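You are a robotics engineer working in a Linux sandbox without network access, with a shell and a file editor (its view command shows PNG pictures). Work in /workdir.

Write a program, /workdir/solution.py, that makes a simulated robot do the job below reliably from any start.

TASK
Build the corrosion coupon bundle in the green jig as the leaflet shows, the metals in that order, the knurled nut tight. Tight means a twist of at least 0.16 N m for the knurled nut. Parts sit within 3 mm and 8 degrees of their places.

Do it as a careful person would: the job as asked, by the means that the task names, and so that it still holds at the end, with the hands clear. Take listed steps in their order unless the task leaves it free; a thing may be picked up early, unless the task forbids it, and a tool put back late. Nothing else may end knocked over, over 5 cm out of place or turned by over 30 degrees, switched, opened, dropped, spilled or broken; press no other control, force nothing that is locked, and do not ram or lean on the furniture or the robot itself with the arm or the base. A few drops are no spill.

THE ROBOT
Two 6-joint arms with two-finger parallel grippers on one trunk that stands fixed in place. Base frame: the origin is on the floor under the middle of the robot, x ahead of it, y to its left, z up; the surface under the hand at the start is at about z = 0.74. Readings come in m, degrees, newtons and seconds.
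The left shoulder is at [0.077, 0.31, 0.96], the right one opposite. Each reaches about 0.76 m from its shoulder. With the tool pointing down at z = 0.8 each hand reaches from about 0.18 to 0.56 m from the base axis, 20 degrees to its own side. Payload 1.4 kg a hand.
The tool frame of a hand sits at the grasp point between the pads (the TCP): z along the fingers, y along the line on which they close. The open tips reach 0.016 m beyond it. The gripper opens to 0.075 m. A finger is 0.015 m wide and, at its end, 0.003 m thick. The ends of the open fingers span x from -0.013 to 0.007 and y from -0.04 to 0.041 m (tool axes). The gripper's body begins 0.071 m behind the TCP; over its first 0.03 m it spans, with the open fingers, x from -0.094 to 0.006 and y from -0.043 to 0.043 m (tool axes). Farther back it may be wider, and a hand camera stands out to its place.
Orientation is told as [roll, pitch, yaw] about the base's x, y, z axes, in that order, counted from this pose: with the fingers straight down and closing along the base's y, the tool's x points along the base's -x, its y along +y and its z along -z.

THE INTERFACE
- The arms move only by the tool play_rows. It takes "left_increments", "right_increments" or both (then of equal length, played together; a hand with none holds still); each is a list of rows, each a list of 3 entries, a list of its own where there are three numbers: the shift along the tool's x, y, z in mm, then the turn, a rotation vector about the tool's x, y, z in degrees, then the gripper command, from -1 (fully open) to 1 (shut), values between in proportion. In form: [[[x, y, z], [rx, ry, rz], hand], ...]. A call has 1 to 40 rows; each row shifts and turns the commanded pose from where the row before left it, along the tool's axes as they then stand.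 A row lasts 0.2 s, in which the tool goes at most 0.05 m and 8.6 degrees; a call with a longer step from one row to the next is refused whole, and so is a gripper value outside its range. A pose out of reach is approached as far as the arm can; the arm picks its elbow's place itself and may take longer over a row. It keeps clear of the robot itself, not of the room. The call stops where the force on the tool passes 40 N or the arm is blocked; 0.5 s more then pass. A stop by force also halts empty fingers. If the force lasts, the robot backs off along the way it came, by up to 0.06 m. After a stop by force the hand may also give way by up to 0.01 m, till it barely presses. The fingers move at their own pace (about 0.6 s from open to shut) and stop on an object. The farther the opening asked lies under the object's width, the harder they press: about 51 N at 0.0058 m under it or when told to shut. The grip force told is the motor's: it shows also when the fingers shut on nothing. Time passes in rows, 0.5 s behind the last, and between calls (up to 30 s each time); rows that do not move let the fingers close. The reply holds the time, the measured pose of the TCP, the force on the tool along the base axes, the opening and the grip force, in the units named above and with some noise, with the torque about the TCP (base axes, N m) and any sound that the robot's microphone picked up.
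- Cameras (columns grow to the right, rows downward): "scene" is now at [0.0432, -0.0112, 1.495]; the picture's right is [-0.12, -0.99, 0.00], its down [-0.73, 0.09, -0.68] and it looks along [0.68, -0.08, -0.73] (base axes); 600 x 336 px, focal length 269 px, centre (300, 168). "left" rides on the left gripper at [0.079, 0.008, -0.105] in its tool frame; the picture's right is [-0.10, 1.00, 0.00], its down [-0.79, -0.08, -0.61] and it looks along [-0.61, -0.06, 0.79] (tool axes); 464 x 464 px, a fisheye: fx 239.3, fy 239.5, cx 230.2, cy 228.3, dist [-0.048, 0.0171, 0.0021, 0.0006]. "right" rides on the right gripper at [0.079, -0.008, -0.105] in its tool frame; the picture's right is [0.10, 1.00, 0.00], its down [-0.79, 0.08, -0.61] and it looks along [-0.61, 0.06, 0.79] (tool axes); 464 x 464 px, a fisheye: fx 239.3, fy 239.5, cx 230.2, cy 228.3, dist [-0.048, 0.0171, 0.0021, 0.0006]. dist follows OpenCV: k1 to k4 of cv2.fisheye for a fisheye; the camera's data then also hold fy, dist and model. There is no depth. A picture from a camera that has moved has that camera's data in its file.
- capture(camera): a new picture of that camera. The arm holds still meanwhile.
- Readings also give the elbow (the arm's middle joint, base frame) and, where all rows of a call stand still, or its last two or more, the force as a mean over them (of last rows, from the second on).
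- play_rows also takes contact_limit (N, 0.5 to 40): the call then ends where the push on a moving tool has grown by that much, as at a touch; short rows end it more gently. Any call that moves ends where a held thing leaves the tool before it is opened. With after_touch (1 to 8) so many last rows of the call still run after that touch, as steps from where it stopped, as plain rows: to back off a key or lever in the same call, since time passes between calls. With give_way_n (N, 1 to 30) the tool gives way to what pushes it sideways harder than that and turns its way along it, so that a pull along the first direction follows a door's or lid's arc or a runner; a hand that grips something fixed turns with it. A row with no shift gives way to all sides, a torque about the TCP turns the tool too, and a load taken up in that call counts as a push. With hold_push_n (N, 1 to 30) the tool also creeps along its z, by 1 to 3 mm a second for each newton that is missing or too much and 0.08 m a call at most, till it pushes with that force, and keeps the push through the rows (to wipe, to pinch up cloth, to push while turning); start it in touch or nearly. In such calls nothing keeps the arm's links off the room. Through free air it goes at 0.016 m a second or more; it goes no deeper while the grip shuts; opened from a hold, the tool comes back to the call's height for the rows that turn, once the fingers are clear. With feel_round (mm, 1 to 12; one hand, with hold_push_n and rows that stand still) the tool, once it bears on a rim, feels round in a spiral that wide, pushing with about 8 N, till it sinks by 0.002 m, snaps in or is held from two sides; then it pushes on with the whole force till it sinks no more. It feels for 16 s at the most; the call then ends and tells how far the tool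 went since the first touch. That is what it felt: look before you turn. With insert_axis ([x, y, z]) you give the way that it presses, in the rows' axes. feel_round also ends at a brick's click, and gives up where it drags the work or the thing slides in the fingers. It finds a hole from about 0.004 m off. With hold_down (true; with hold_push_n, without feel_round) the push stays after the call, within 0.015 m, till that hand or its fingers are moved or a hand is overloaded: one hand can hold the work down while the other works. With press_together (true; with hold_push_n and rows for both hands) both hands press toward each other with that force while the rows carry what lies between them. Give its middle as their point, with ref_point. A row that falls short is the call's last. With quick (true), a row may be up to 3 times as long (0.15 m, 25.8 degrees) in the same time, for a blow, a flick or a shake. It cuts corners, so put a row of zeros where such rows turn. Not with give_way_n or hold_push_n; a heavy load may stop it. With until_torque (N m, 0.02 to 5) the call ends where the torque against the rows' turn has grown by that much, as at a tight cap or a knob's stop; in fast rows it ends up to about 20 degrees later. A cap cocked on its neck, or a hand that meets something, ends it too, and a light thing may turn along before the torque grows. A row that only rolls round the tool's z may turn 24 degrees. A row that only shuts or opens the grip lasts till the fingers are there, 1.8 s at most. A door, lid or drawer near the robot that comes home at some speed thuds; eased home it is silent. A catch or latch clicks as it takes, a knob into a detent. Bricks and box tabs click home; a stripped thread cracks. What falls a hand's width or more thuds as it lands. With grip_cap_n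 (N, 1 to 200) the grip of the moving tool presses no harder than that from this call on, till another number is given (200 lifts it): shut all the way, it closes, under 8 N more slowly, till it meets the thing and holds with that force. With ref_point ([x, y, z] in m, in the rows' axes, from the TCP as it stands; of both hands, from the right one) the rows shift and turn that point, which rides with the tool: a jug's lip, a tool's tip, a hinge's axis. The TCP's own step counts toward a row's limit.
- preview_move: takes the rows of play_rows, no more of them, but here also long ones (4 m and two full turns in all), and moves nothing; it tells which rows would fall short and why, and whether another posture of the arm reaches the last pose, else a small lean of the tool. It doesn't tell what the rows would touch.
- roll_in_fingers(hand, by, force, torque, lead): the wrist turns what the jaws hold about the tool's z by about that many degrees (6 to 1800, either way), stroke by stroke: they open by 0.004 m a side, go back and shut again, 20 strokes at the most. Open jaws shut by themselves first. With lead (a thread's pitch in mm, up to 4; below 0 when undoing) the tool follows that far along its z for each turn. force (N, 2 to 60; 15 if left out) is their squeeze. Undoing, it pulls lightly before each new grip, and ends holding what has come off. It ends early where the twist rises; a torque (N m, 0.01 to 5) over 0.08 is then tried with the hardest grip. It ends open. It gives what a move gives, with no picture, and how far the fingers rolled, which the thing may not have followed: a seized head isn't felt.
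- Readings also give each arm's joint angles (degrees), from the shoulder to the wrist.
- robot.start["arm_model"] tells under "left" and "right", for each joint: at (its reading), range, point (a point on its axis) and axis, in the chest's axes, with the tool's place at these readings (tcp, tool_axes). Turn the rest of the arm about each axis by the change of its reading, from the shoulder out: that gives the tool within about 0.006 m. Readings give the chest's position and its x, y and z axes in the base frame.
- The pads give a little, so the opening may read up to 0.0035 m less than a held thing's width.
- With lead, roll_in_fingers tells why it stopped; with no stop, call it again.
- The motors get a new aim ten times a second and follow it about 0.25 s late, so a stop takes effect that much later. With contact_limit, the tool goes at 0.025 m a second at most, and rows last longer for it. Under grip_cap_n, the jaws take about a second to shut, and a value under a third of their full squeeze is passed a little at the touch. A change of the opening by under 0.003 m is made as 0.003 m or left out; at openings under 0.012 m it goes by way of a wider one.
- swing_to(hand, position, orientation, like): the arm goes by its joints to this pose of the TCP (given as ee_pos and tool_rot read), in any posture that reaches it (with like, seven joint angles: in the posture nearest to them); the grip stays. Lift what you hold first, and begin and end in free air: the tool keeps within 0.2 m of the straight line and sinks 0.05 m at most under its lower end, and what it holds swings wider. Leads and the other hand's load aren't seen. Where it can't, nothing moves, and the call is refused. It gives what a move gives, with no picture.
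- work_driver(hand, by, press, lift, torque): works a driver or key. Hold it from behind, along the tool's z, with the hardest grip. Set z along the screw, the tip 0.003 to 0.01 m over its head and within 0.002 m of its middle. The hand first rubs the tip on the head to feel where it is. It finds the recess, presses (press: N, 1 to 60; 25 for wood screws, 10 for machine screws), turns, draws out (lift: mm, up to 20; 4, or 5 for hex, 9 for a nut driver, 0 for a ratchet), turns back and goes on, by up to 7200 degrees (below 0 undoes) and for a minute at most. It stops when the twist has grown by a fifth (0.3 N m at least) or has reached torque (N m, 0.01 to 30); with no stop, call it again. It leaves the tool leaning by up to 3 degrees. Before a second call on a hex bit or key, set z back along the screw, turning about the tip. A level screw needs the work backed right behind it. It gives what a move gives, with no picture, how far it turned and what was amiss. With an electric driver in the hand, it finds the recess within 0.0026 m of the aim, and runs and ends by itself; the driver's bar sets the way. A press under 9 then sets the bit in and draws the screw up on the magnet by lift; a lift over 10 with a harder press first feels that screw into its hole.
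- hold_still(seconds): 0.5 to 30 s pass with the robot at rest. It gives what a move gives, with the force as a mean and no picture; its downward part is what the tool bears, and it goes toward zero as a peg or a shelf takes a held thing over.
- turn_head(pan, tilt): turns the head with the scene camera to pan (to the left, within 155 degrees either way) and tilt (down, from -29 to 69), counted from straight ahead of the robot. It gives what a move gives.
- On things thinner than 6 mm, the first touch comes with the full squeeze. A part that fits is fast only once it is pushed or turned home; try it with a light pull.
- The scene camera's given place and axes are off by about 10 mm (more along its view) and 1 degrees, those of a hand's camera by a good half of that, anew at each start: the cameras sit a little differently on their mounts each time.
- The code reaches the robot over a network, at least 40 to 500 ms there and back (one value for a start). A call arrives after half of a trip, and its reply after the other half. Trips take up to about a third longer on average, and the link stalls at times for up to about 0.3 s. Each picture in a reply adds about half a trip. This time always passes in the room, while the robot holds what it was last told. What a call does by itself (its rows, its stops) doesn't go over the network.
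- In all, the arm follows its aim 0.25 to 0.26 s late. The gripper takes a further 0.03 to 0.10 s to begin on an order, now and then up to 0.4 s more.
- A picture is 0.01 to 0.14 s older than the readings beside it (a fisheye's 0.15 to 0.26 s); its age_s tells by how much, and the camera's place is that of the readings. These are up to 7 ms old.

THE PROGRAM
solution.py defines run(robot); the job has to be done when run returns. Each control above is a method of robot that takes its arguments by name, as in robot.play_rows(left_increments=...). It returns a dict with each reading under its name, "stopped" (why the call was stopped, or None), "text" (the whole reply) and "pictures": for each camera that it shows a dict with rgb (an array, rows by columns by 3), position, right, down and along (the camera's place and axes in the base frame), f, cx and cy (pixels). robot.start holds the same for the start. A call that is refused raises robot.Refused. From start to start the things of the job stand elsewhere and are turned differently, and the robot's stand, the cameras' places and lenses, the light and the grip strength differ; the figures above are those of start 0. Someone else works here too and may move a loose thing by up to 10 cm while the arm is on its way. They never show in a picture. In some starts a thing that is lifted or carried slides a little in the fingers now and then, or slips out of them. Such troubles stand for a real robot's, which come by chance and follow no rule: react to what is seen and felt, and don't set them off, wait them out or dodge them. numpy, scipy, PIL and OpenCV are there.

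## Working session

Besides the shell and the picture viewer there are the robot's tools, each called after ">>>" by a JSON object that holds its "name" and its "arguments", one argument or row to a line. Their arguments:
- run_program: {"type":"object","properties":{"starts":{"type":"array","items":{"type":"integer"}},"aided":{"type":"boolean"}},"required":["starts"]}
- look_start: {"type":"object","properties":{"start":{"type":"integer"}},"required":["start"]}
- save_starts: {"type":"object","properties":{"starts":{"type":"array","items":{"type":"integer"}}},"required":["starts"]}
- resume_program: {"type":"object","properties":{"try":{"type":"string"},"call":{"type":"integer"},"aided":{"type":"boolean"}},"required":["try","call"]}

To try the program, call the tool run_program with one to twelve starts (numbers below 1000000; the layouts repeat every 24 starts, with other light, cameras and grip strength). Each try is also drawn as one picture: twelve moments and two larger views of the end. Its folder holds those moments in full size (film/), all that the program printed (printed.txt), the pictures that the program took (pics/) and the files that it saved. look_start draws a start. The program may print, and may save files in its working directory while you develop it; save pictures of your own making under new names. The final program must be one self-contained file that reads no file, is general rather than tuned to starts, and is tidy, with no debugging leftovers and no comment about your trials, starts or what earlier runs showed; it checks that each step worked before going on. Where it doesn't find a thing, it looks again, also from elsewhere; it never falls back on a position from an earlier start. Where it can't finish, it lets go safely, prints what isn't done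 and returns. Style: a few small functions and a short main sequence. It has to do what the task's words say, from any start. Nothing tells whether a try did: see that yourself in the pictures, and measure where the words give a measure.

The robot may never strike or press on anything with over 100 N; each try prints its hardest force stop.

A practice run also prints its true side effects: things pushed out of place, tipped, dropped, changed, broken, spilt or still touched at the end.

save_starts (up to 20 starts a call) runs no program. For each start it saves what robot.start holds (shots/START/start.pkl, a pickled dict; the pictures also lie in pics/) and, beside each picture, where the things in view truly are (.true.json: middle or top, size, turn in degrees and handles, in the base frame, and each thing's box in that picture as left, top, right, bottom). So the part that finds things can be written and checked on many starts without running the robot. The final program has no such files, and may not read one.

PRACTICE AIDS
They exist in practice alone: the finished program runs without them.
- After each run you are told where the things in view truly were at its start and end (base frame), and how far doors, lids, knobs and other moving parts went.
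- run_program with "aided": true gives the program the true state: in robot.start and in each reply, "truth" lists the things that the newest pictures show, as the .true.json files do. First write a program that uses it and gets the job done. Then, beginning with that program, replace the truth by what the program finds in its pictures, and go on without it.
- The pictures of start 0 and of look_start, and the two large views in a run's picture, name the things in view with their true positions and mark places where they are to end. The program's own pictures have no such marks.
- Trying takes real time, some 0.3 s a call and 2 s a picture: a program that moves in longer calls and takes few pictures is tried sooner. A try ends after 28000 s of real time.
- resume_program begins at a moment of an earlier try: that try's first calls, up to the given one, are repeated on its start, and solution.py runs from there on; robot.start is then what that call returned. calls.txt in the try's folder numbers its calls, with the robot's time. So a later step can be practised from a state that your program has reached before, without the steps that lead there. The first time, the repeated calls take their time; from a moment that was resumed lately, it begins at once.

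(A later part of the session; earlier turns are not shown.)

```bash
cd /workdir && wc -l src/*.py && cat src/p5_task.py
```

```text
  111 src/dev.py
  289 src/p1_geometry.py
  133 src/p2_kit.py
  334 src/p3_arm.py
  239 src/p4_parts.py
  107 src/p4b_search.py
  486 src/p5_task.py
  190 src/p6_nut.py
 1889 total


# ---------------------------------------------------------------- finding things

ORDER = ["copper", "lead", "brass", "iron", "aluminium"]
LOOKOUTS = [(0.33, 0.22, 0.16, -10, 0), (0.43, 0.11, 0.17, -15, 0), (0.53, 0.02, 0.17, -45, 33), (0.55, 0.10, 0.17, -15, 27),
            (0.50, 0.26, 0.16, -30, 15), (0.57, 0.36, 0.17, 5, 25), (0.43, 0.42, 0.17, 10, 0)]
FAR_LOOKOUTS = [(0.63, 0.22, 0.16, 0, 42), (0.60, 0.48, 0.16, 25, 40), (0.36, 0.56, 0.16, 45, 10)]


def find_kit(robot, arms, kit):
    """Find the jig and racks with the head camera and make theirs the frame of both arms."""
    picture = robot.start["pictures"]["scene"]
    for pan in (0, -25, 25, None):
        view = View(picture)
        view.T[2, 3] -= TABLE_Z
        found = kit_in_scene(view, kit)
        if found is not None:
            for arm in arms:
                arm.chain.frame = inv(found) @ arm.chain.frame
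            return
        if pan is not None:
            robot.turn_head(pan=pan, tilt=55)
            picture = robot.capture(camera="scene")["pictures"]["scene"]
    raise Trouble("the jig was not found")


def use(arm, arms):
    """Send the other arm home, out of this one's way."""
    for other in arms:
        if other is not arm:
            other.go_home()
    return arm


def enlist(kit, part, views):
    part.colour = part.shade([views[k] for k in nearest(views, part.middle())], part.P)
    kit.loose.append(part)


def take_stock(views, kit):
    """Add the spacers and the nut that are not yet known to the loose parts."""
    for ring in (Nut, Spacer):
        needed = ring.count - sum(isinstance(part, ring) for part in kit.built)
        for part in new_rings(views, kit, ring, 0.6)[:needed]:
            note("stock", part.name, part.P[:3, 3] / MM, round(part.share, 2))  #DEV
            enlist(kit, part, views)


def survey(arms, lookouts):
    """Look the table over from these places with either hand."""
    views = []
    for arm, lookout in product(arms, lookouts):
        arm.opening = WIDE
        use(arm, arms).move(arm.over_table(*lookout))
        views.append(arm.look())
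    return views


def name_coupons(views):
    """Tell the metals on the pegs apart by their colours against the white rack."""
    colours = []
    for peg in COUPON_PEGS:
        metal = peg + np.array([(x, y, 3) for x in (-18, -10, 10, 18) for y in (-7, 0, 7)]) * MM
        rack = peg + np.array([(x, y, -10) for x in (-15, 0, 15) for y in (-29, 29)]) * MM
        colours.append(np.median([np.subtract(*(np.median(np.log(view.sample(view.pixels(spots)) + 10), 0) for spots in (metal, rack)))
                                  for view in views if view.shows(view.pixels(metal)).all()], 0))
    red, green, blue = np.transpose(colours)
    note("colours", (red - green) * 100, (green - blue) * 100, green * 100)  #DEV
    left, coupons = list(range(5)), {}
    for name, mark in (("copper", red - green), ("brass", green - blue), ("iron", -green), ("lead", -green), ("aluminium", green)):
        best = max(left, key=lambda k: mark[k])
        left.remove(best)
        coupons[name] = Plate(COUPON_PEGS[best], np.pi / 2, name + " coupon")
    return coupons


def find_again(arm, kit, part, wide=False):
    """Look at a part from close by and bring its pose up to date; wide looks farther round it."""
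    view, guesses = arm.look(), [part.P]
    kit.mask(view, part)
    spread = (0.7, 0.7, 0.7, 3, 3, 3) if not part.stands else (2, 2, 1.5, 1, 1, 1) if isinstance(part, Ring) else (1.5, 1.5, 0.3, 3, 3, 40)
    if (wide or isinstance(part, Ring)) and part.stands and not part.racked():
        around_it = (8, 8, 0, 0, 0, {Rod: 250, Plate: 80}.get(type(part), 0)) if wide else (2, 2, 2.5, 0, 0, 0)
        guesses += [best_near([view], [edge_maps(view, blur)], part, part.P, around_it, tries=3000)[1] for blur in (1, 1.5, 2.5)]
    fits = [part.fit([view], guess, spread) for guess in guesses if guess is part.P or not kit.explains(part, guess)]
    P, share = max(fits, key=lambda fit: fit[1] - 15 * np.linalg.norm((fit[0] - part.P)[:3, 3]))
    if share < 0.35 and not part.misses(part.P):
        note("GONE", part.name, part.P[:3, 3] / MM, share)  #DEV
        raise Mislaid(f"the {part.name} has gone")
    if share > 0.4 and not (isinstance(part, Rod) and part.racked()):
        part.P = P


def seat_of(part, kit):
    return {Rod: POCKET_FLOOR, Nut: THREAD_START}.get(type(part), JIG_TOP + sum(below.height for below in kit.built[1:]))


def search(arms, kit, lost, least=0.11):
    """Look for a lost part, which may have fallen into its seat, and for neighbours that it has knocked away."""
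    views, near = survey(arms, LOOKOUTS), lost.lost_at
    close = [part for part in kit.loose if np.linalg.norm((part.middle() - near)[:2]) < 0.1]
    note("NEIGHBOURS", [(part.name, round(fit_in_place(views, part)[1], 2)) for part in close])  #DEV
    missing = [lost] + [part for part in close if fit_in_place(views, part)[1] < 0.35]
    while missing:
        _, P, part = max(((*whereabouts(views, kit, part, near, least if part is lost else 0.11), part) for part in missing),
                         key=lambda found: found[0])
        missing.remove(part)
        if P is not None:
            lay_down(kit, part, P)
            part.astray = True
            note("FOUND", part.name, part.middle() / MM, "axis", np.round(part.P[:3, 2] * 100), truth_of(None, part.P))  #DEV
            if part is lost:
                seated = part.P[2, 2] > 0.99 and np.linalg.norm(part.P[:3, 3] - UP * seat_of(part, kit)) < 3.5 * MM
                kit.lost.remove(part)
                (kit.built if seated else kit.loose).append(part)


def look_further(arms, kit, wanted):
    """Look the whole table over; if that shows nothing new, search once more for what is lost."""
    known = len(kit.loose)
    take_stock(survey(arms, LOOKOUTS + FAR_LOOKOUTS), kit)
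    lost = [part for part in kit.lost if wanted in (part, type(part))]
    if lost and len(kit.loose) == known:
        search(arms, kit, lost[-1], 0.06)


# ---------------------------------------------------------------- planning a grasp

TIP = np.array([6.5, 0, 14.6]) * MM
PAD = np.array([(x, 0, z) for z in np.arange(0, 14.7, 0.4) for x in np.arange(-16, 6.6, 0.5)
                if z < min(13.45 + 0.175 * x, 18 + 1.1 * x)]) * MM
FINGER_ROOM = 5 * MM
STEEPEST = 33 * DEG

# The tool takes the part at T, closing on span; lands: with its tips on what the part rests on.
# It then holds it over the jig with the heading yaw or, if that is None, lays it on the free table.
# With a pull it only bears on the part at T and draws it that far.
Plan = namedtuple("Plan", "cost arm part T span lands yaw pull", defaults=[None] * 7)


def cheapest(*plans):
    return min((Plan(np.inf), *plans), key=lambda plan: plan.cost)


def grasp(part, place, yaw, lean):
    """The tool's pose for holding a part that stands at this place."""
    R = tool_axes(yaw, lean)
    tips = max(part.tips, -place[2]) if part.tips else 0
    behind = part.behind - (0 if tips else lean / (10 * DEG) * MM)
    return pose(R, place + UP * tips - heading(yaw) * behind - R @ TIP)


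def pinch(R, point, depth):
    """The pose with axes R at which the pads cover a point and reach that deep below it."""
    pad = PAD @ R.T
    return pose(R, point - pad[np.abs(pad[:, 2] - pad[:, 2].min() - depth) < 0.7 * MM].mean(0))


def mouth(part):
    """Where a part's origin is as it begins to enter the pocket or to go over the rod."""
    return UP * (JIG_TOP if isinstance(part, Rod) else ROD_TOP)


def crowding(kit, part, T, span):
    """The cost of the opened hand at T being near to anything but this part; infinite if it touches."""
    points = apply(T, hand_points(span + 2 * FINGER_ROOM))
    behind = points[np.linalg.norm(points - T[:3, 3], axis=1) > 0.05]
    free = min(kit.clearance(points, [part]), behind[:, 2].min())
    return np.inf if free < 0 else 5 * max(0, 6 - free / MM)


def blindness(arm, kit, part, T):
    return 0 if kit.in_sight(part, apply(shifted(T, UP * 0.012), arm.mount[:3, 3])) else 100


def best_heading(arm, kit, part, place, yaws, lean, over=0.0):
    """Of these headings the one that suits the arm best, with its cost; the cost is infinite if none does."""
    best = (np.inf, None)
    for off, yaw in sorted((abs(wrap(yaw - arm.bearing(place))), wrap(yaw)) for yaw in yaws):
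        cost, T = 0.08 * off / DEG, grasp(part, place, yaw, lean)
        if cost < best[0] and off < 115 * DEG and arm.reaches(shifted(T, UP * over)):
            cost += crowding(kit, part, T, part.span) + (0 if over else blindness(arm, kit, part, T))
            best = min(best, (cost, yaw), key=lambda costed: costed[0])
    return best


def plan_to_jig(arms, kit, part):
    """The best way for one arm to take a standing part and hold it over the jig."""
    best, place = Plan(np.inf), part.P[:3, 3]
    yaws = yaw_of(part.P) + np.array([0, np.pi]) if isinstance(part, Plate) else np.arange(-180, 180, 15) * DEG
    for lean, arm in product(np.arange(6 * DEG, STEEPEST + 0.01, 3 * DEG), arms):
        if lean / DEG > best.cost or not part.stands:
            break
        cost, yaw = best_heading(arm, kit, part, place, yaws, lean)
        if cost < np.inf:
            ends = {Plate: [0], Rod: yaw - yaw_of(part.P) + np.arange(6) * np.pi / 3}.get(type(part), yaws)
            more, end = best_heading(arm, kit, part, mouth(part) + UP * 0.003, ends, lean, 0.015)
            lands = place[2] < 8 * MM and not isinstance(part, Rod)
            best = cheapest(best, Plan(lean / DEG + cost + more, arm, part, grasp(part, place, yaw, lean), part.span, lands, end))
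    return best


def free_middle(arm, kit):
    """A free place of the table that both arms reach."""
    grid = [apply(arm.chain.frame, [x, y, TABLE_Z]) * [1, 1, 0] for x in (0.36, 0.33, 0.39) for y in np.arange(-0.12, 0.13, 0.03)]
    return max(grid, key=lambda p: min(kit.clearance(p + [[0, 0, 0.005], [-0.06, 0, 0.03]]), 0.06) - 0.1 * np.linalg.norm(p - grid[4]))


def landing(arm, kit, part, grip, span, place):
    """How to set a part, held by grip, upright at a place or else on its side: a cost and the tool's pose.

    A plate's length, and the axis of a part on its side, are to lie across the robot's way.
    """
    endwise = abs(grip[1, 2]) > 0.7
    for tilt, slack in ((0, part.steady), (-np.pi / 2, 15 * DEG), (np.pi / 2, 15 * DEG))[2 * endwise:]:
        wanted = wrap(np.arctan2(-grip[0, 2], -grip[2, 2]) + tilt, np.pi if part.two_sided else 2 * np.pi) * (not endwise)
        leans = [np.clip(wanted, -most, most) for most in np.array([66, 54, 42, 30, 18]) * DEG]
        yaws = [-90, 90] if tilt and not endwise or isinstance(part, Plate) and span < part.span else [0]
        if not tilt and not isinstance(part, Plate):
            yaws = arm.bearing(place) / DEG + np.array([0, -30, 30, -60, 60, -90, 90, -135, 135])
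        for lean, yaw in product((lean for lean in dict.fromkeys(leans) if abs(lean - wanted) < slack), yaws):
            T = pose(tool_axes(yaw * DEG, lean))
            hull = apply(T @ grip, part.hull())
            T[:3, 3] = place - [*hull[:, :2].mean(0), min(hull[:, 2].min(), apply(T, PAD)[:, 2].min())]
            if arm.reaches(T) and arm.reaches(shifted(T, UP * 0.03)) and crowding(kit, part, T, span) < 20:
                return (0.5 * abs(lean - wanted) + 1.5 * max(0, abs(lean) - 51 * DEG)) / DEG + 120 * bool(tilt), T
    return np.inf, None


def plan_to_middle(arms, kit, part):
    """The best way to take up a part, however it lies, and to set it right where both arms reach it."""
    ways = []
    for (point, closing, span, cost), arm, lean in product(part.pinches(), arms, np.arange(-42, 52, 3) * DEG):
        point, closing = apply(part.P, point), part.P[:3, :3] @ closing
        yaw, slope = np.arctan2(-closing[0], closing[1]), np.arcsin(closing[2])
        off = abs(wrap(yaw - arm.bearing(point)))
        if abs(slope) < 27 * DEG and off < (115 if lean > 0 else 150) * DEG:
            cost += (abs(lean - 6 * DEG) + 1.5 * abs(slope) + 0.08 * off) / DEG
            ways.append((cost, arm, turn(heading(yaw) * slope) @ tool_axes(yaw, lean), point, span))
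    best, middle = Plan(np.inf), free_middle(arms[0], kit)
    for cost, arm, R, point, span in sorted(ways, key=lambda way: way[0]):
        T = pinch(R, point, 4 * MM)
        if cost > best.cost or not arm.reaches(T):
            continue
        below = kit.drop(apply(T, np.vstack([hand_points(span + 2 * spare) for spare in (0, FINGER_ROOM)])), [part])
        if below < -3.6 * MM:
            continue
        lands = below < 5 * MM
        T = pinch(R, point, 4 * MM + below * lands)
        cost += crowding(kit, part, shifted(T, UP * 0.004 * lands), span) + blindness(arm, kit, part, T) + 8 * max(0, -below / MM - 2.5)
        if cost < best.cost:
            cost += landing(arm, kit, part, inv(T) @ part.P, span, middle)[0]
            best = cheapest(best, Plan(cost, arm, part, T, span, lands))
    return best


def plan_to_draw(arms, kit, part):
    """The best way to draw a part nearer over the table, under the lower finger of the open hand rolled on its side."""
    best, middle, hull = Plan(np.inf), part.middle(), apply(part.P, part.hull())
    if hull[:, 2].min() > 8 * MM:
        return best
    for way, lean, off, side, arm in product((50, 30), range(54, 71, 4), range(-30, 31, 10), (-1, 1), arms):
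        yaw, cost = arm.bearing(middle) + off * DEG, lean + 0.3 * abs(off) - way
        R, pull = tool_axes(yaw, lean * DEG, side * np.pi / 2), -heading(yaw) * way * MM
        rim = [*middle[:2], hull[:, 2].max()] + heading(yaw) * (((hull - middle) @ heading(yaw)).max() + 3 * MM)
        T = pose(R, rim - R @ [MM, side * (WIDE / 2 + 2.7 * MM), TIP[2]])
        if cost < best.cost and kit.clearance(np.vstack(np.linspace(hull, hull + pull, 6)[2:]), [part]) > 0.01 and arm.reaches(T, 0.7 * MARGIN):
            cost += max(crowding(kit, part, shifted(T, s * pull), WIDE - 2 * FINGER_ROOM) for s in (0, 0.5, 1))
            best = cheapest(best, Plan(cost + blindness(arm, kit, part, T), arm, part, T, pull=pull))
    return best


def best_plan(arms, kit, wanted):
    """A wanted part that has gone astray comes first; last, other strays that may cover it are cleared away."""
    parts = [part for part in kit.loose if wanted in (part, type(part))]
    strays = [part for part in kit.loose if part.astray]
    choices = [*product(([part for part in strays if part in parts], parts), (plan_to_jig, plan_to_middle, plan_to_draw)),
               ([part for part in strays if part not in parts], plan_to_middle)]
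    plans = (cheapest(*(planner(arms, kit, part) for part in group)) for group, planner in choices)
    return next((plan for plan in plans if plan.cost < np.inf), None)


# ---------------------------------------------------------------- handling

SLIDES = (3, 6, 9)


def come_over(kit, plan, height):
    """Bring the hand to rest that high over its planned place on the part; returns that place in the part's frame."""
    arm, part = plan.arm, plan.part
    hold = inv(part.P) @ plan.T
    arm.move(shifted(plan.T, UP * 0.05))
    find_again(arm, kit, part, wide=True)
    for _ in range(4):
        arm.settle(shifted(part.P @ hold, UP * height))
        find_again(arm, kit, part)
        note("hover", gap(arm.T, shifted(part.P @ hold, UP * height)) / MM)  #DEV
        if np.linalg.norm((arm.T - part.P @ hold)[:2, 3]) < 2 * MM:
            break
    return hold


def draw_nearer(kit, plan):
    arm, part = plan.arm, plan.part
    arm.opening = WIDE
    come_over(kit, plan, 0.01)
    arm.touch_down(0.02, arm.push)
    note("bears", gap(arm.T, plan.T) / MM, arm.push)  #DEV
    arm.shift(plan.pull)
    note("drawn", gap(arm.T, plan.T) / MM, arm.push)  #DEV
    arm.shift(UP * 0.03, rest=2)
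    part.P = shifted(part.P, plan.pull)
    find_again(arm, kit, part, wide=True)
    note("now", part.P[:3, 3] / MM, truth_of(arm, part.P))  #DEV


def pick_up(kit, plan):
    arm, part = plan.arm, plan.part
    rises = apply(part.P, part.hull())[:, 2].max() - apply(plan.T, PAD)[:, 2].min()
    wide = arm.opening = plan.span + 2 * FINGER_ROOM + 0.014 * (isinstance(part, Rod) and part.stands)
    hold = come_over(kit, plan, min(rises, 0.013) + 0.003)
    free_push = arm.push
    arm.shift((part.P @ hold - arm.T)[:3, 3] + UP * 0.002 * plan.lands, 0.003)
    if plan.lands:
        arm.touch_down(0.014, free_push)
    elif (arm.T - part.P @ hold)[2, 3] > 1.2 * MM:
        arm.shift((part.P @ hold - arm.T)[:3, 3], 0.003)
    arm.set_opening(0)
    note("gripped", round(arm.width / MM, 1), arm.push, apply(arm.T, TIP) / MM, part.P[:3, 3] / MM)  #DEV
    if not arm.grips(plan.span):
        arm.set_opening(wide)
        raise Mislaid(f"the fingers missed the {part.name}")
    view = arm.look()
    P = shifted(part.P, UP * ((arm.T - part.P @ hold)[2, 3] - 0.9 * MM if plan.lands else 0.4 * MM))
    if part.stands:
        P = upright(P[:3, 3], yaw_of(arm.T @ pose(tool_axes(0, 0)) if isinstance(part, Ring) else P))
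    arm.held, arm.grip, arm.span = part, inv(arm.T) @ P, plan.span
    arm.grip[1, 3] -= part.middle(arm.grip)[1]
    if plan.yaw is not None:
        check_hold(arm, view, play=0.1 if isinstance(part, Rod) and part.racked() else 1)
    kit.loose.remove(part)
    kit.pegs = [peg for peg in kit.pegs if np.linalg.norm(peg - part.P[:3, 3]) > 0.01]
    arm.shift(UP * 0.025)


def check_hold(arm, view, slides=(), play=1.0):
    """Measure how the held part lies in the fingers, where it may have slid down by these millimetres; as Part.fit."""
    part, P = arm.held, arm.T @ arm.grip
    across, tilt = (1.5, 10) if isinstance(part, Rod) else (0.1, 3)
    fits = [part.fit([view], P, np.array([1.5, across, 0.1, tilt, tilt, 20]) * play)]
    fits += [part.fit([view], shifted(P, -UP * slide * MM), (0.4, across / 3, 1.5, tilt, tilt, 20)) for slide in slides]
    P, share = max(fits, key=lambda fit: fit[1] + 0.08 * (fit is fits[0]))
    arm.grip = inv(arm.T) @ P
    note("hold", round(share, 2), arm.grip[:3, 3] / MM, truth_of(arm, P), "" if P is fits[0][0] else "SLID")  #DEV
    return P, share


def put_down(arm, kit):
    """Set the held part on the free table."""
    part = arm.held
    T = landing(arm, kit, part, arm.grip, arm.span, free_middle(arm, kit))[1]
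    if T is None:
        raise Trouble(f"there is no way to put the {part.name} down")
    arm.move(shifted(T, UP * 0.035), CRUISE + 0.06 * isinstance(part, Rod))
    arm.look()
    arm.settle(shifted(T, UP * 0.012))
    arm.touch_down(0.03, arm.push)
    note("put down", gap(arm.T, T) / MM, arm.push, np.round((arm.T @ arm.grip)[:3, 2] * 100))  #DEV
    P, arm.held = arm.T @ arm.grip, None
    lay_down(kit, part, upright(part.middle(P) * [1, 1, 0], yaw_of(P)) if abs(P[2, 2]) > 0.5 else P)
    part.astray, part.missed_at = not part.stands, ()
    kit.loose.append(part)
    arm.set_opening(min(arm.span + 0.024, WIDE))
    arm.shift(UP * 0.03)


def enter(arm, yaw):
    """Bring the held part some way into the pocket or onto the rod, varying the aim where it is blocked; False if all fails."""
    part, aim = arm.held, mouth(arm.held)
    turned = yaw + yaw_of(arm.T @ arm.grip) - yaw_of(arm.T @ pose(tool_axes(0, 0)))
    if not isinstance(part, Ring):
        turned -= wrap(turned, np.pi / 3 if isinstance(part, Rod) else np.pi)

    def hand_for(place):
        return upright(place, turned + twist) @ inv(arm.grip)

    for attempt in range(15):
        if attempt % 3 == 0:
            vary = (0, 1, -1, 2, -2)[attempt // 3]
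            twist = vary * 10 * DEG * isinstance(part, Rod)
            arm.move(hand_for(mouth(part) + UP * 0.022), 0 if attempt else CRUISE + max(0, part.tips - 0.02))
            view = arm.look()
            if check_hold(arm, view, SLIDES)[1] < 0.5 and isinstance(part, Nut):
                return False
            if not isinstance(part, Rod):
                P, share = RodTip(aim).fit([view], upright(mouth(part)), (1.5, 1.5, 0.1, 10, 10, 1), (4, 2, 2))
                aim = (P[:3, 3] if share > 0.68 else mouth(part)) + heading(yaw) * vary * 1.4 * MM
        for rise in (0.0045 if attempt % 3 else 0.007, 0.0045, 0.0055):
            arm.settle(hand_for(aim + UP * rise))
            P = check_hold(arm, arm.look(), SLIDES)[0]
            note("over", (P[:3, 3] - aim) / MM, turn_of(P[:3, :3] @ turn(-UP * (turned + twist))) / MM)  #DEV
            if np.linalg.norm(P[:2, 3] - aim[:2]) < 1.2 * MM and P[2, 3] < aim[2] + 6.5 * MM:
                break
        free_push = arm.push
        arm.shift(aim - UP * 0.002 - P[:3, 3], 0.002)
        for _ in range(6):
            off = (arm.T @ arm.grip)[:3, 3] - aim
            if off[2] < -5.5 * MM or np.hypot(*off[:2]) > 3.2 * MM or arm.touch_down(0.002, free_push):
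                break
        off = (arm.T @ arm.grip)[:3, 3] - aim
        note("entered", attempt, off / MM, arm.push)  #DEV
        if np.hypot(*off[:2]) < 4 * MM:
            if off[2] < -3.5 * MM:
                return True
            view = arm.look()
            P = arm.T @ arm.grip
            arm.grip = inv(arm.T) @ shifted(P, UP * 0.6 * (aim[2] - 0.6 * MM - P[2, 3]))
            check_hold(arm, view)
        note("BLOCKED", ((arm.T @ arm.grip)[:3, 3] - aim) / MM)  #DEV
    return False


def build_in(arm, kit):
    """Lower the part that has entered to its place in the bundle, let go and see that it is there: a plate hides its spacer."""
    part, seat = arm.held, seat_of(arm.held, kit)
    P, arm.held = arm.T @ arm.grip, None
    down, fingers = P[2, 3] - seat - 2 * MM, apply(arm.T, hand_points(part.span + 6 * MM))
    down = min([drop for drop in np.arange(0, down, 0.002) if kit.clearance(fingers - UP * drop, kit.built[:1]) < 2 * MM] + [down])
    if down > MM:
        arm.shift(-UP * down, 0.004, contact_limit=8)
    note("lowered", (arm.T @ arm.grip)[:3, 3] / MM, round((P[2, 3] - down - (arm.T @ arm.grip)[2, 3]) / MM, 1), round(seat / MM), arm.push)  #DEV
    arm.set_opening(part.span + 6 * MM)
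    arm.shift(UP * (ROD_TOP + 0.014 - apply(arm.T, TIP)[2]), 0.012, rest=2)
    view, least = arm.look(), 0.33 if isinstance(part, Plate) else 0.5
    if isinstance(part, Plate) and isinstance(kit.built[-1], Spacer):
        least = max(least, kit.built[-1].fit([view], kit.built[-1].P, (1, 1, 0.3, 5, 5, 1))[1] - 0.08)
    part.P, share = part.fit([view], upright(UP * seat, yaw_of(P)), (1, 1, 0.3, 5, 5, 50))
    note("SEATED", part.name, round(share, 2), truth_of(arm, part.P), round(least, 2))  #DEV
    if share < least:
        raise Mislaid(f"the {part.name} is not in its seat")
    kit.built.append(part)


def recover(arms, kit, arm, part):
    """Let go, back away and look for a part that was missed or lost."""
    if arm.held or not part.astray or part.lost_at is None:
        part.lost_at = part.middle(arm.T @ arm.grip if arm.held else None)
    arm.held, part.missed_at = None, part.missed_at + (part.middle(),)
    arm.set_opening(max(arm.opening, arm.width, part.span + 2 * FINGER_ROOM))
    arm.shift(UP * max(0.01, 0.13 - arm.T[2, 3]), 0.02, rest=2)
    kit.loose = [other for other in kit.loose if other is not part]
    kit.lost.append(part)
    search(arms, kit, part)


def carry_out(arms, kit, plan):
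    note("DRAW" if plan.pull is not None else "FERRY" if plan.yaw is None else "PLAN", plan.part.name, plan.part.P[:3, 3] / MM, plan.arm.side, round(plan.cost), "lean/yaw/end", np.degrees([np.arccos(-plan.T[2, 2]), np.arctan2(plan.T[1, 2], plan.T[0, 2]), plan.yaw or 0]), round((plan.span or 0) / MM), plan.lands)  #DEV
    arm = use(plan.arm, arms)
    try:
        if plan.pull is not None:
            return draw_nearer(kit, plan)
        pick_up(kit, plan)
        if plan.yaw is not None and enter(arm, plan.yaw):
            build_in(arm, kit)
        else:
            put_down(arm, kit)
    except Mislaid:
        recover(arms, kit, arm, plan.part)


def fit_part(arms, kit, wanted):
    """Build in the wanted part, or of the wanted kind the one that is easiest to bring to the jig."""
    built, looks = len(kit.built), 0
    for _ in range(18):
        plan = best_plan(arms, kit, wanted)
        if plan is not None:
            carry_out(arms, kit, plan)
        elif looks < 2:
            look_further(arms, kit, wanted)
            looks += 1
        else:
            raise Trouble(f"no {wanted.name} was found where the fingers can take it")
        if len(kit.built) > built:
            return
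    raise Trouble(f"the {wanted.name} could not be brought to the jig")
```

```bash
cd /workdir && head -90 runs/033_start149/notes.txt | cut -c1-200; cat src/p2_kit.py
```

```text
[7] mount 0.99 [  8.4   1.2 -10.5   3.7   2.3  -9.5]
[12] mount 0.99 [ 1.4 -0.5 -6.6 -4.8 -9.4  5.8]
[15] locate 0 0.73 155 [ 27.  -25.2   1.   41.   12.7 -20.2] [23.2 21.3 14.5] [0.7 0.8 1.4]
[17] locate 0 0.54 372 [ 2.1 -1.2  3.3 20.8  1.4 12.5] [5.1 4.9 5.7] [0.6 0.3 0.6]
[17] locate 1 0.57 372 [ 2.3 -1.   3.7 19.9  3.7 12.2] [5.1 4.9 5.7] [0.6 0.2 0.6]
[19] locate 0 0.48 294 [  2.1   8.2 -12.4  46.4 -35.4  27.2] [5.2 5.3 5.7] [0.4 0.3 0.4]
[19] locate 1 0.51 294 [ 1.1  4.2 -1.4 10.3  2.5  4.1] [5.2 5.3 5.7] [0.5 0.3 0.3]
[19] locate 2 0.49 294 [ -1.8  26.4  -7.5  77.7 -37.6  50.4] [5.2 5.3 5.7] [0.5 0.4 0.3]
[21] locate 0 0.54 393 [-1.6  1.6 -0.3  5.7 -0.9 -2.5] [3.6 5.  4.6] [0.5 0.2 0.2]
[21] locate 1 0.55 393 [-1.5  1.6 -0.2  5.5 -0.3 -2.6] [3.6 5.  4.6] [0.6 0.2 0.2]
[21] locate 2 0.49 393 [  0.4  23.5 -10.7  35.6 -32.   16.8] [3.6 5.  4.6] [0.4 0.3 0.2]
[23] locate 0 0.51 332 [ -3.9  19.4  -6.9  43.1 -18.1  27.1] [4.9 5.6 5.1] [0.6 0.3 1. ]
[23] locate 1 0.55 332 [-4.2 -0.2 -0.2  7.5  0.   4.6] [4.9 5.6 5.1] [0.6 0.2 0.7]
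[25] locate 0 0.62 169 [-3.  -0.3  0.  -4.7 -5.  -2.7] [4.1 4.3 4.3] [0.9 0.3 0.9]
[27] locate 0 0.62 255 [-0.8 -1.   1.9  1.2 -5.7  3.5] [3.5 3.8 3.5] [0.9 0.5 1.7]
[30] locate 0 0.9 131 [ 26.8  29.8   0.6 -19.3 -40.9  71.7] [22.8 21.2 14.4] [0.4 0.7 0.7]
[32] locate 0 0.78 390 [ 6.2 -3.8  0.9 -3.9  1.3  0.1] [5.  5.2 5.4] [0.4 0.2 0.3]
[34] locate 0 0.84 297 [ -0.7  -3.3  -1.4 -12.3 -10.6  -6.2] [5.  5.1 5.3] [0.4 0.1 0.2]
[36] locate 0 0.8 373 [-1.7  0.4  0.8  4.8 -3.9  3.9] [2.6 3.1 3.2] [0.4 0.1 0.1]
[38] locate 0 0.88 320 [ 1.1  1.6 -0.1  7.4  2.3  2.2] [3.8 4.2 4. ] [0.4 0.2 0.3]
[40] locate 0 0.9 181 [-0.1  1.4 -0.7  3.2  2.   3.9] [3.  3.6 3.7] [0.6 0.2 0.4]
[42] locate 0 0.89 261 [ 0.7  1.1 -1.8  3.7 -4.8  3.9] [2.9 3.  3. ] [0.6 0.3 1.1]
[42] colours [-8.8 38.3  1.5  5.3  6.5] [-9.1 44.4 -5.4 63.4 22.6] [-71.9 -45.7   2.8  -0.3 -12.8]
[42] fit knurled nut 0.86 [ 1.4 -1.3  0.1  0.   0.   0. ]
[42] fit knurled nut 0.82 [ 1.4 -1.1  0.1  0.   0.   0. ]
[42] fit knurled nut 0.98 [ 0.8 -0.6  0.   0.   0.   0. ]
[42] fit knurled nut 0.97 [ 1.3 -0.6  0.   0.   0.  -0. ]
[42] stock knurled nut [  20.8 -390.7   -0.1] 0.9
[42] fit spacer 0.3 [ 0.1  0.7  0.  -0.   0.   0. ]
[42] fit spacer 0.35 [ 0.1 -1.3  0.   0.   0.   0. ]
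[42] fit spacer 0.95 [-0.4  0.2 -0.  -0.  -0.   0. ]
[42] fit spacer 0.58 [-0.6  0.9 -0.  -0.  -0.  -0. ]
[42] fit spacer 0.92 [ 0.   0.1 -0.   0.   0.   0. ]
[42] fit spacer 0.92 [ 0.   0.1 -0.  -0.  -0.  -0. ]
[42] fit spacer 0.58 [ 0.7 -1.3  0.  -0.  -0.   0. ]
[42] fit spacer 0.56 [ 0.2 -1.4  0.1 -0.   0.   0. ]
[42] fit spacer 0.94 [-0. -0.  0. -0.  0.  0.]
[42] fit spacer 0.36 [-1.1 -0.9  0.1 -0.   0.  -0. ]
[42] fit spacer 0.36 [-1.   0.2 -0.  -0.   0.  -0. ]
[42] fit spacer 0.3 [ 0.  -1.3 -0.   0.  -0.  -0. ]
[42] fit spacer 0.98 [ 0.1 -0.6  0.  -0.  -0.   0. ]
[42] fit spacer 0.2 [ 0.2 -0.4  0.   0.  -0.   0. ]
[42] fit spacer 0.42 [ 0.8 -0.3  0.  -0.   0.  -0. ]
[42] fit spacer 0.42 [ 0.1  0.2  0.  -0.  -0.   0. ]
[42] fit spacer 0.45 [-0.6  0.4 -0.  -0.  -0.   0. ]
[42] fit spacer 0.97 [ 0.8  0.4 -0.  -0.  -0.   0. ]
[42] fit spacer 0.89 [-0.1  0.2 -0.1 -0.  -0.  -0. ]
[42] fit spacer 0.32 [ 0.8 -1.5 -0.   0.   0.   0. ]
[42] fit spacer 0.97 [ 0.1 -0.1 -0.  -0.  -0.   0. ]
[42] fit spacer 0.95 [-0.  -0.2  0.   0.   0.   0. ]
[42] fit spacer 0.88 [-0.2  0.9 -0.  -0.   0.  -0. ]
[42] fit spacer 0.97 [ 0.3 -0.5  0.  -0.  -0.  -0. ]
[42] fit spacer 0.95 [-0.2  0.6  0.   0.  -0.   0. ]
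[42] fit spacer 0.97 [-0.1 -0.1 -0.   0.   0.   0. ]
[42] fit spacer 0.95 [ 0.   0.3 -0.   0.  -0.   0. ]
[42] fit spacer 0.94 [ 0.8 -0.2 -0.   0.   0.   0. ]
[42] fit spacer 0.95 [ 0.6  0.3 -0.  -0.  -0.   0. ]
[42] fit spacer 0.97 [-0.3  0.3  0.   0.   0.  -0. ]
[42] fit spacer 0.95 [-0.2 -0.2 -0.1  0.  -0.   0. ]
[42] fit spacer 0.97 [ 0.4  0.7 -0.   0.  -0.   0. ]
[42] fit spacer 0.86 [ 0.1 -0.2 -0.1  0.   0.  -0. ]
[42] fit spacer 0.95 [ 0.5  0.4 -0.   0.  -0.   0. ]
[42] fit spacer 0.27 [-0.6  0.1 -0.  -0.  -0.   0. ]
[42] fit spacer 0.91 [ 0.2 -0.3  0.   0.   0.   0. ]
[42] fit spacer 0.91 [-0.4 -0.2 -0.   0.  -0.   0. ]
[42] stock spacer [  91.3 -159.8    0.2] 0.96
[42] stock spacer [  -9.1 -328.3    0.1] 0.92
[42] stock spacer [83.9 65.7 -0.1] 0.7
[42] stock spacer [-135.   169.4    0.1] 0.66
[42] stock spacer [-134.6  109.7    0.4] 0.66
[42] stock spacer [-111.9   19.     0.2] 0.64
[42] CHECKPOINT 80
[42] PLAN tie rod [   6. -125.    3.] right 10 lean/yaw/end [ 9. 15. 15.] 6 False
[44] locate 0 0.9 402 [-0.   0.5  0.6  0.6  0.3  3.2] [2.7 3.1 3.2] [0.2 0.1 0.1]
[44] fit tie rod 0.81 [-1.7 -0.9 -0.  -1.  -0.5  2.9]
[46] locate 0 0.9 359 [ 0.4 -1.5  0.1  3.8 -1.1 -2.6] [1.8 1.9 1.9] [0.2 0.1 0.1]
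[46] fit tie rod 0.69 [-1.9 -0.7 -0.   0.5  0.3  6.2]
[46] hover [-0.2 -0.5 -1.2  1.6  1.6  0.9]
[48] gripped 4.8 0.4 [   0.2 -126.7   75. ] [   6. -125.    3.]
[49] locate 0 0.87 334 [-0.3  0.2 -0.2  1.2  0.8 -0.6] [1.5 1.5 1.5] [0.1 0.1 0.1]
[49] fit tie rod 0.71 [ 0.1 -0.1  0.   0.1  0.1  0. ]
[49] hold 0.71 [11.4 -0.1 86.2] true-est tie r [-0.1  0.  -0.4] tilt 0 
[52] locate 0 0.85 433 [ 1.  -1.  -0.1 -2.3 -0.2 -2.9] [3.3 3.8 3.9] [0.3 0.1 0.1]
[52] fit tie rod 0.81 [-0.2 -0.3 -0.  -8.1 -2.1  1.8]
[52] fit tie rod 0.81 [ 0.3 -0.   1.7 -7.6  0.9  0.4]
[52] fit tie rod 0.79 [ 0.6  0.1  4.  -7.7  3.2 -0.1]
[52] fit tie rod 0.58 [-0.2 -0.5 -2.1 -7.8 -7.4 -1.4]
[52] hold 0.81 [11.6 -0.3 86.2] true-est tie r [ 0.6 -0.3 -0.2] tilt 1 
[54] locate 0 0.82 398 [ 0.3 -0.5 -1.1 -1.2  3.9 -0.5] [1.6 1.7 1.7] [0.2 0.1 0.1]
[54] fit tie rod 0.81 [-0.1  0.1 -0.  14.   5.9  2.1]


# ---------------------------------------------------------------- the kit
# Kit frame: the origin is on the table under the jig's pocket, x away from the robot, y to its left.

TABLE_DEPTH = 0.59
JIG = rectangle(-40, 40, -55, 55) * MM
JIG_TOP = 20 * MM
RACKS = [rectangle(-45.7, 45.5, 89, 381) * MM, rectangle(-45.7, 45.5, -277, -93) * MM]
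RACK_TOP = 14 * MM
PINS = np.array([[-16, -20.7, 0], [16, -20.7, 0]]) * MM
PIN_TOP = 90 * MM
POCKET = np.array([heading(k * np.pi / 3)[:2] for k in range(6)]) * 7.85 * MM
PLATE = rectangle(-12.7, 12.7, -25.5, 25.5) * MM
COUPON_PEGS = [np.array([6, 119 + 58 * k, 24]) * MM for k in range(5)]
END_PLATE_PEGS = [np.array([6, -185 - 58 * k, 24]) * MM for k in range(2)]
PEGS = COUPON_PEGS + END_PLATE_PEGS
ROD_STAND = np.array([6, -125, 3]) * MM
POCKET_FLOOR = 8 * MM
ROD_TOP = 102 * MM
THREAD_START = 95.5 * MM
NUT_SEAT = 90.5 * MM


def box(corners, top, bottom=0.0):
    return [[*corners.min(0)[:2], bottom], [*corners.max(0)[:2], top]]


class Kit:
    """The fixed jig and racks, the parts that lie about, those built in so far and those not found again."""

    def __init__(self):
        self.loose, self.built, self.lost = [], [], []
        self.pegs, self.first_views = PEGS, []

    def covers(self, place):
        """Whether this place of the table lies under the jig, a rack or one of their screw tabs."""
        for corners in [JIG] + RACKS:
            x, y = np.abs(place[:2] - corners.mean(0)) - np.ptp(corners, axis=0) / 2
            if max(x, y) < 2 * MM or (x < 20 * MM and abs(place[1] - corners[:, 1].mean()) < 10 * MM):
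                return True
        return False

    def explains(self, part, P):
        """Whether what looks like this part at P is only another known part, a peg or the rod's stand."""
        known = [other.middle() for other in self.loose + self.built if other is not part and other.kind == part.kind]
        if part.kind == "ring":
            known += [peg - UP * z * MM for peg in PEGS for z in (0, 6)] + [ROD_STAND + UP * 0.007]
        return any(np.linalg.norm(part.middle(P) - place) < 7 * MM for place in known)

    def boxes(self, but):
        """The lower and upper corners of boxes round everything on the table but these parts."""
        square = rectangle(-1, 1, -1, 1) * MM
        boxes = [box(JIG, JIG_TOP)] + [box(rack, RACK_TOP) for rack in RACKS]
        boxes += [box(square * [62, 9] + [0, corners[:, 1].mean()], 4 * MM) for corners in [JIG] + RACKS]
        boxes += [box(square * 2.3 + pin[:2], PIN_TOP) for pin in PINS]
        boxes += [box(square * half + peg[:2], peg[2] + top * MM) for peg in PEGS for half, top in ((6, 0), (2, 5))]
        for part in self.loose + self.built:
            if part not in but:
                hull = apply(part.P, part.hull())
                boxes.append(box(hull, hull[:, 2].max(), hull[:, 2].min() * (part in self.loose)))
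        return np.array(boxes)[:, :1], np.array(boxes)[:, 1:]

    def clearance(self, points, but=()):
        """The least distance of the points from anything on the table, below 0 if inside."""
        low, high = self.boxes(but)
        outside = np.maximum(low - points, points - high)
        return (np.linalg.norm(np.maximum(outside, 0), axis=2) + np.minimum(outside.max(2), 0)).min()

    def afloat(self, part, P):
        """How far a part at P is from the table and all on it; below 0 if it is sunk into something."""
        hull = apply(P, part.hull())
        for hole, top in ((ROD_STAND[:2], RACK_TOP), (0, JIG_TOP)):
            inside = np.linalg.norm(hull[:, :2] - hole, axis=1) < 10 * MM
            hull[inside, 2] = np.maximum(hull[inside, 2], top)
        return min(self.clearance(hull, [part]), hull[:, 2].min())

    def drop(self, points, but=()):
        """How far the points can sink before one meets the table or what is on it; below 0 if they are too low."""
        low, high = self.boxes(but)
        over = (np.maximum(low - points, points - high)[..., :2] < MM).all(2)
        return (points[:, 2] - (over * high[..., 2]).max(0)).min()

    def in_sight(self, part, eye):
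        """Whether nothing on the table stands between the eye and the top of a part."""
        alike = [other for other in self.loose if np.linalg.norm((other.P - part.P)[:3, 3]) < 10 * MM]
        return self.clearance(np.linspace(apply(part.P, UP * part.height), eye, 60)[1:], alike) > 1.5 * MM

    def mask(self, view, part):
        """Leave out of use what stands higher than a part and may hide it."""
        middle = part.middle()
        for (low,), (high,) in zip(*self.boxes([part])):
            low, high = np.maximum(low, middle - [0.07, 0.07, -0.004]), np.minimum(high, middle + 0.07)
            if (low < high).all():
                view.hide(np.array(list(product(*zip(low, high)))), 1)

    def outline(self, eye):
        edges = [loop(JIG, JIG_TOP, 4 * MM)] + [loop(rack, RACK_TOP, 7 * MM) for rack in RACKS]
        edges += [flanks(pin + UP * 0.028, pin + UP * 0.084, 2.5 * MM, eye, 10) for pin in PINS]
        edges += [loop(PLATE[:, ::-1] + peg[:2], peg[2] + 3 * MM, 6 * MM) for peg in self.pegs]
        for side in (-1, 1):
            if side * eye[1] > 0.085:
                edges.append(line([-0.04, side * 0.055, 0], [0.04, side * 0.055, 0], 12))
        outline = np.vstack(edges)
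        return outline[np.linalg.norm(outline[:, 0] - eye, axis=1) < max(0.33, 2 * eye[2])]


def green_spots(view):
    """Centres of green patches, the largest first, each with its area in pixels."""
    rgb = cv2.GaussianBlur(view.rgb, (0, 0), 1)
    rgb = rgb / np.median(rgb[rgb.max(2) > 70], axis=0)
    green = (rgb[..., 1] > 1.5 * rgb[..., 0]) & (rgb[..., 1] > 1.12 * rgb[..., 2]) & (rgb[..., 1] > 0.25)
    green = cv2.morphologyEx(green.astype(np.uint8) * view.free, cv2.MORPH_CLOSE, np.ones((3, 3)))
    _, _, stats, centres = cv2.connectedComponentsWithStats(green)
    return [(centres[k], stats[k, 4]) for k in 1 + np.argsort(-stats[1:, 4])]


def kit_in_scene(view, kit):
    """The kit's pose in the frame of the view, or None."""
    def outline_at(x):
        return placed(pose(turn(UP * x[2]), [x[0], x[1], 0]), outline)

    outline = kit.outline(np.array([-0.45, 0, 0.75]))
    maps = edge_maps(view, 1.0).max(0)
    best = (0.3, None)
    for centre, area in green_spots(view)[:3]:
        spot = view.on_level(centre, JIG_TOP)
        tries = [np.array([spot[0] + dx, spot[1], yaw * DEG]) for dx in (-0.004, 0, 0.004, 0.008) for yaw in range(-180, 180)]
        first = max(tries, key=lambda x: view.sample(view.pixels(outline_at(x)[:, 0]), maps).mean())
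        x, _, share = fit_edges([(view, lambda x: outline_at(first + x))], [0.01, 0.01, 0.05], reaches=(3, 2, 2))
        if area > 100 and share > best[0]:
            best = (share, first + x)
    return None if best[1] is None else pose(turn(UP * best[1][2]), [*best[1][:2], 0])
```

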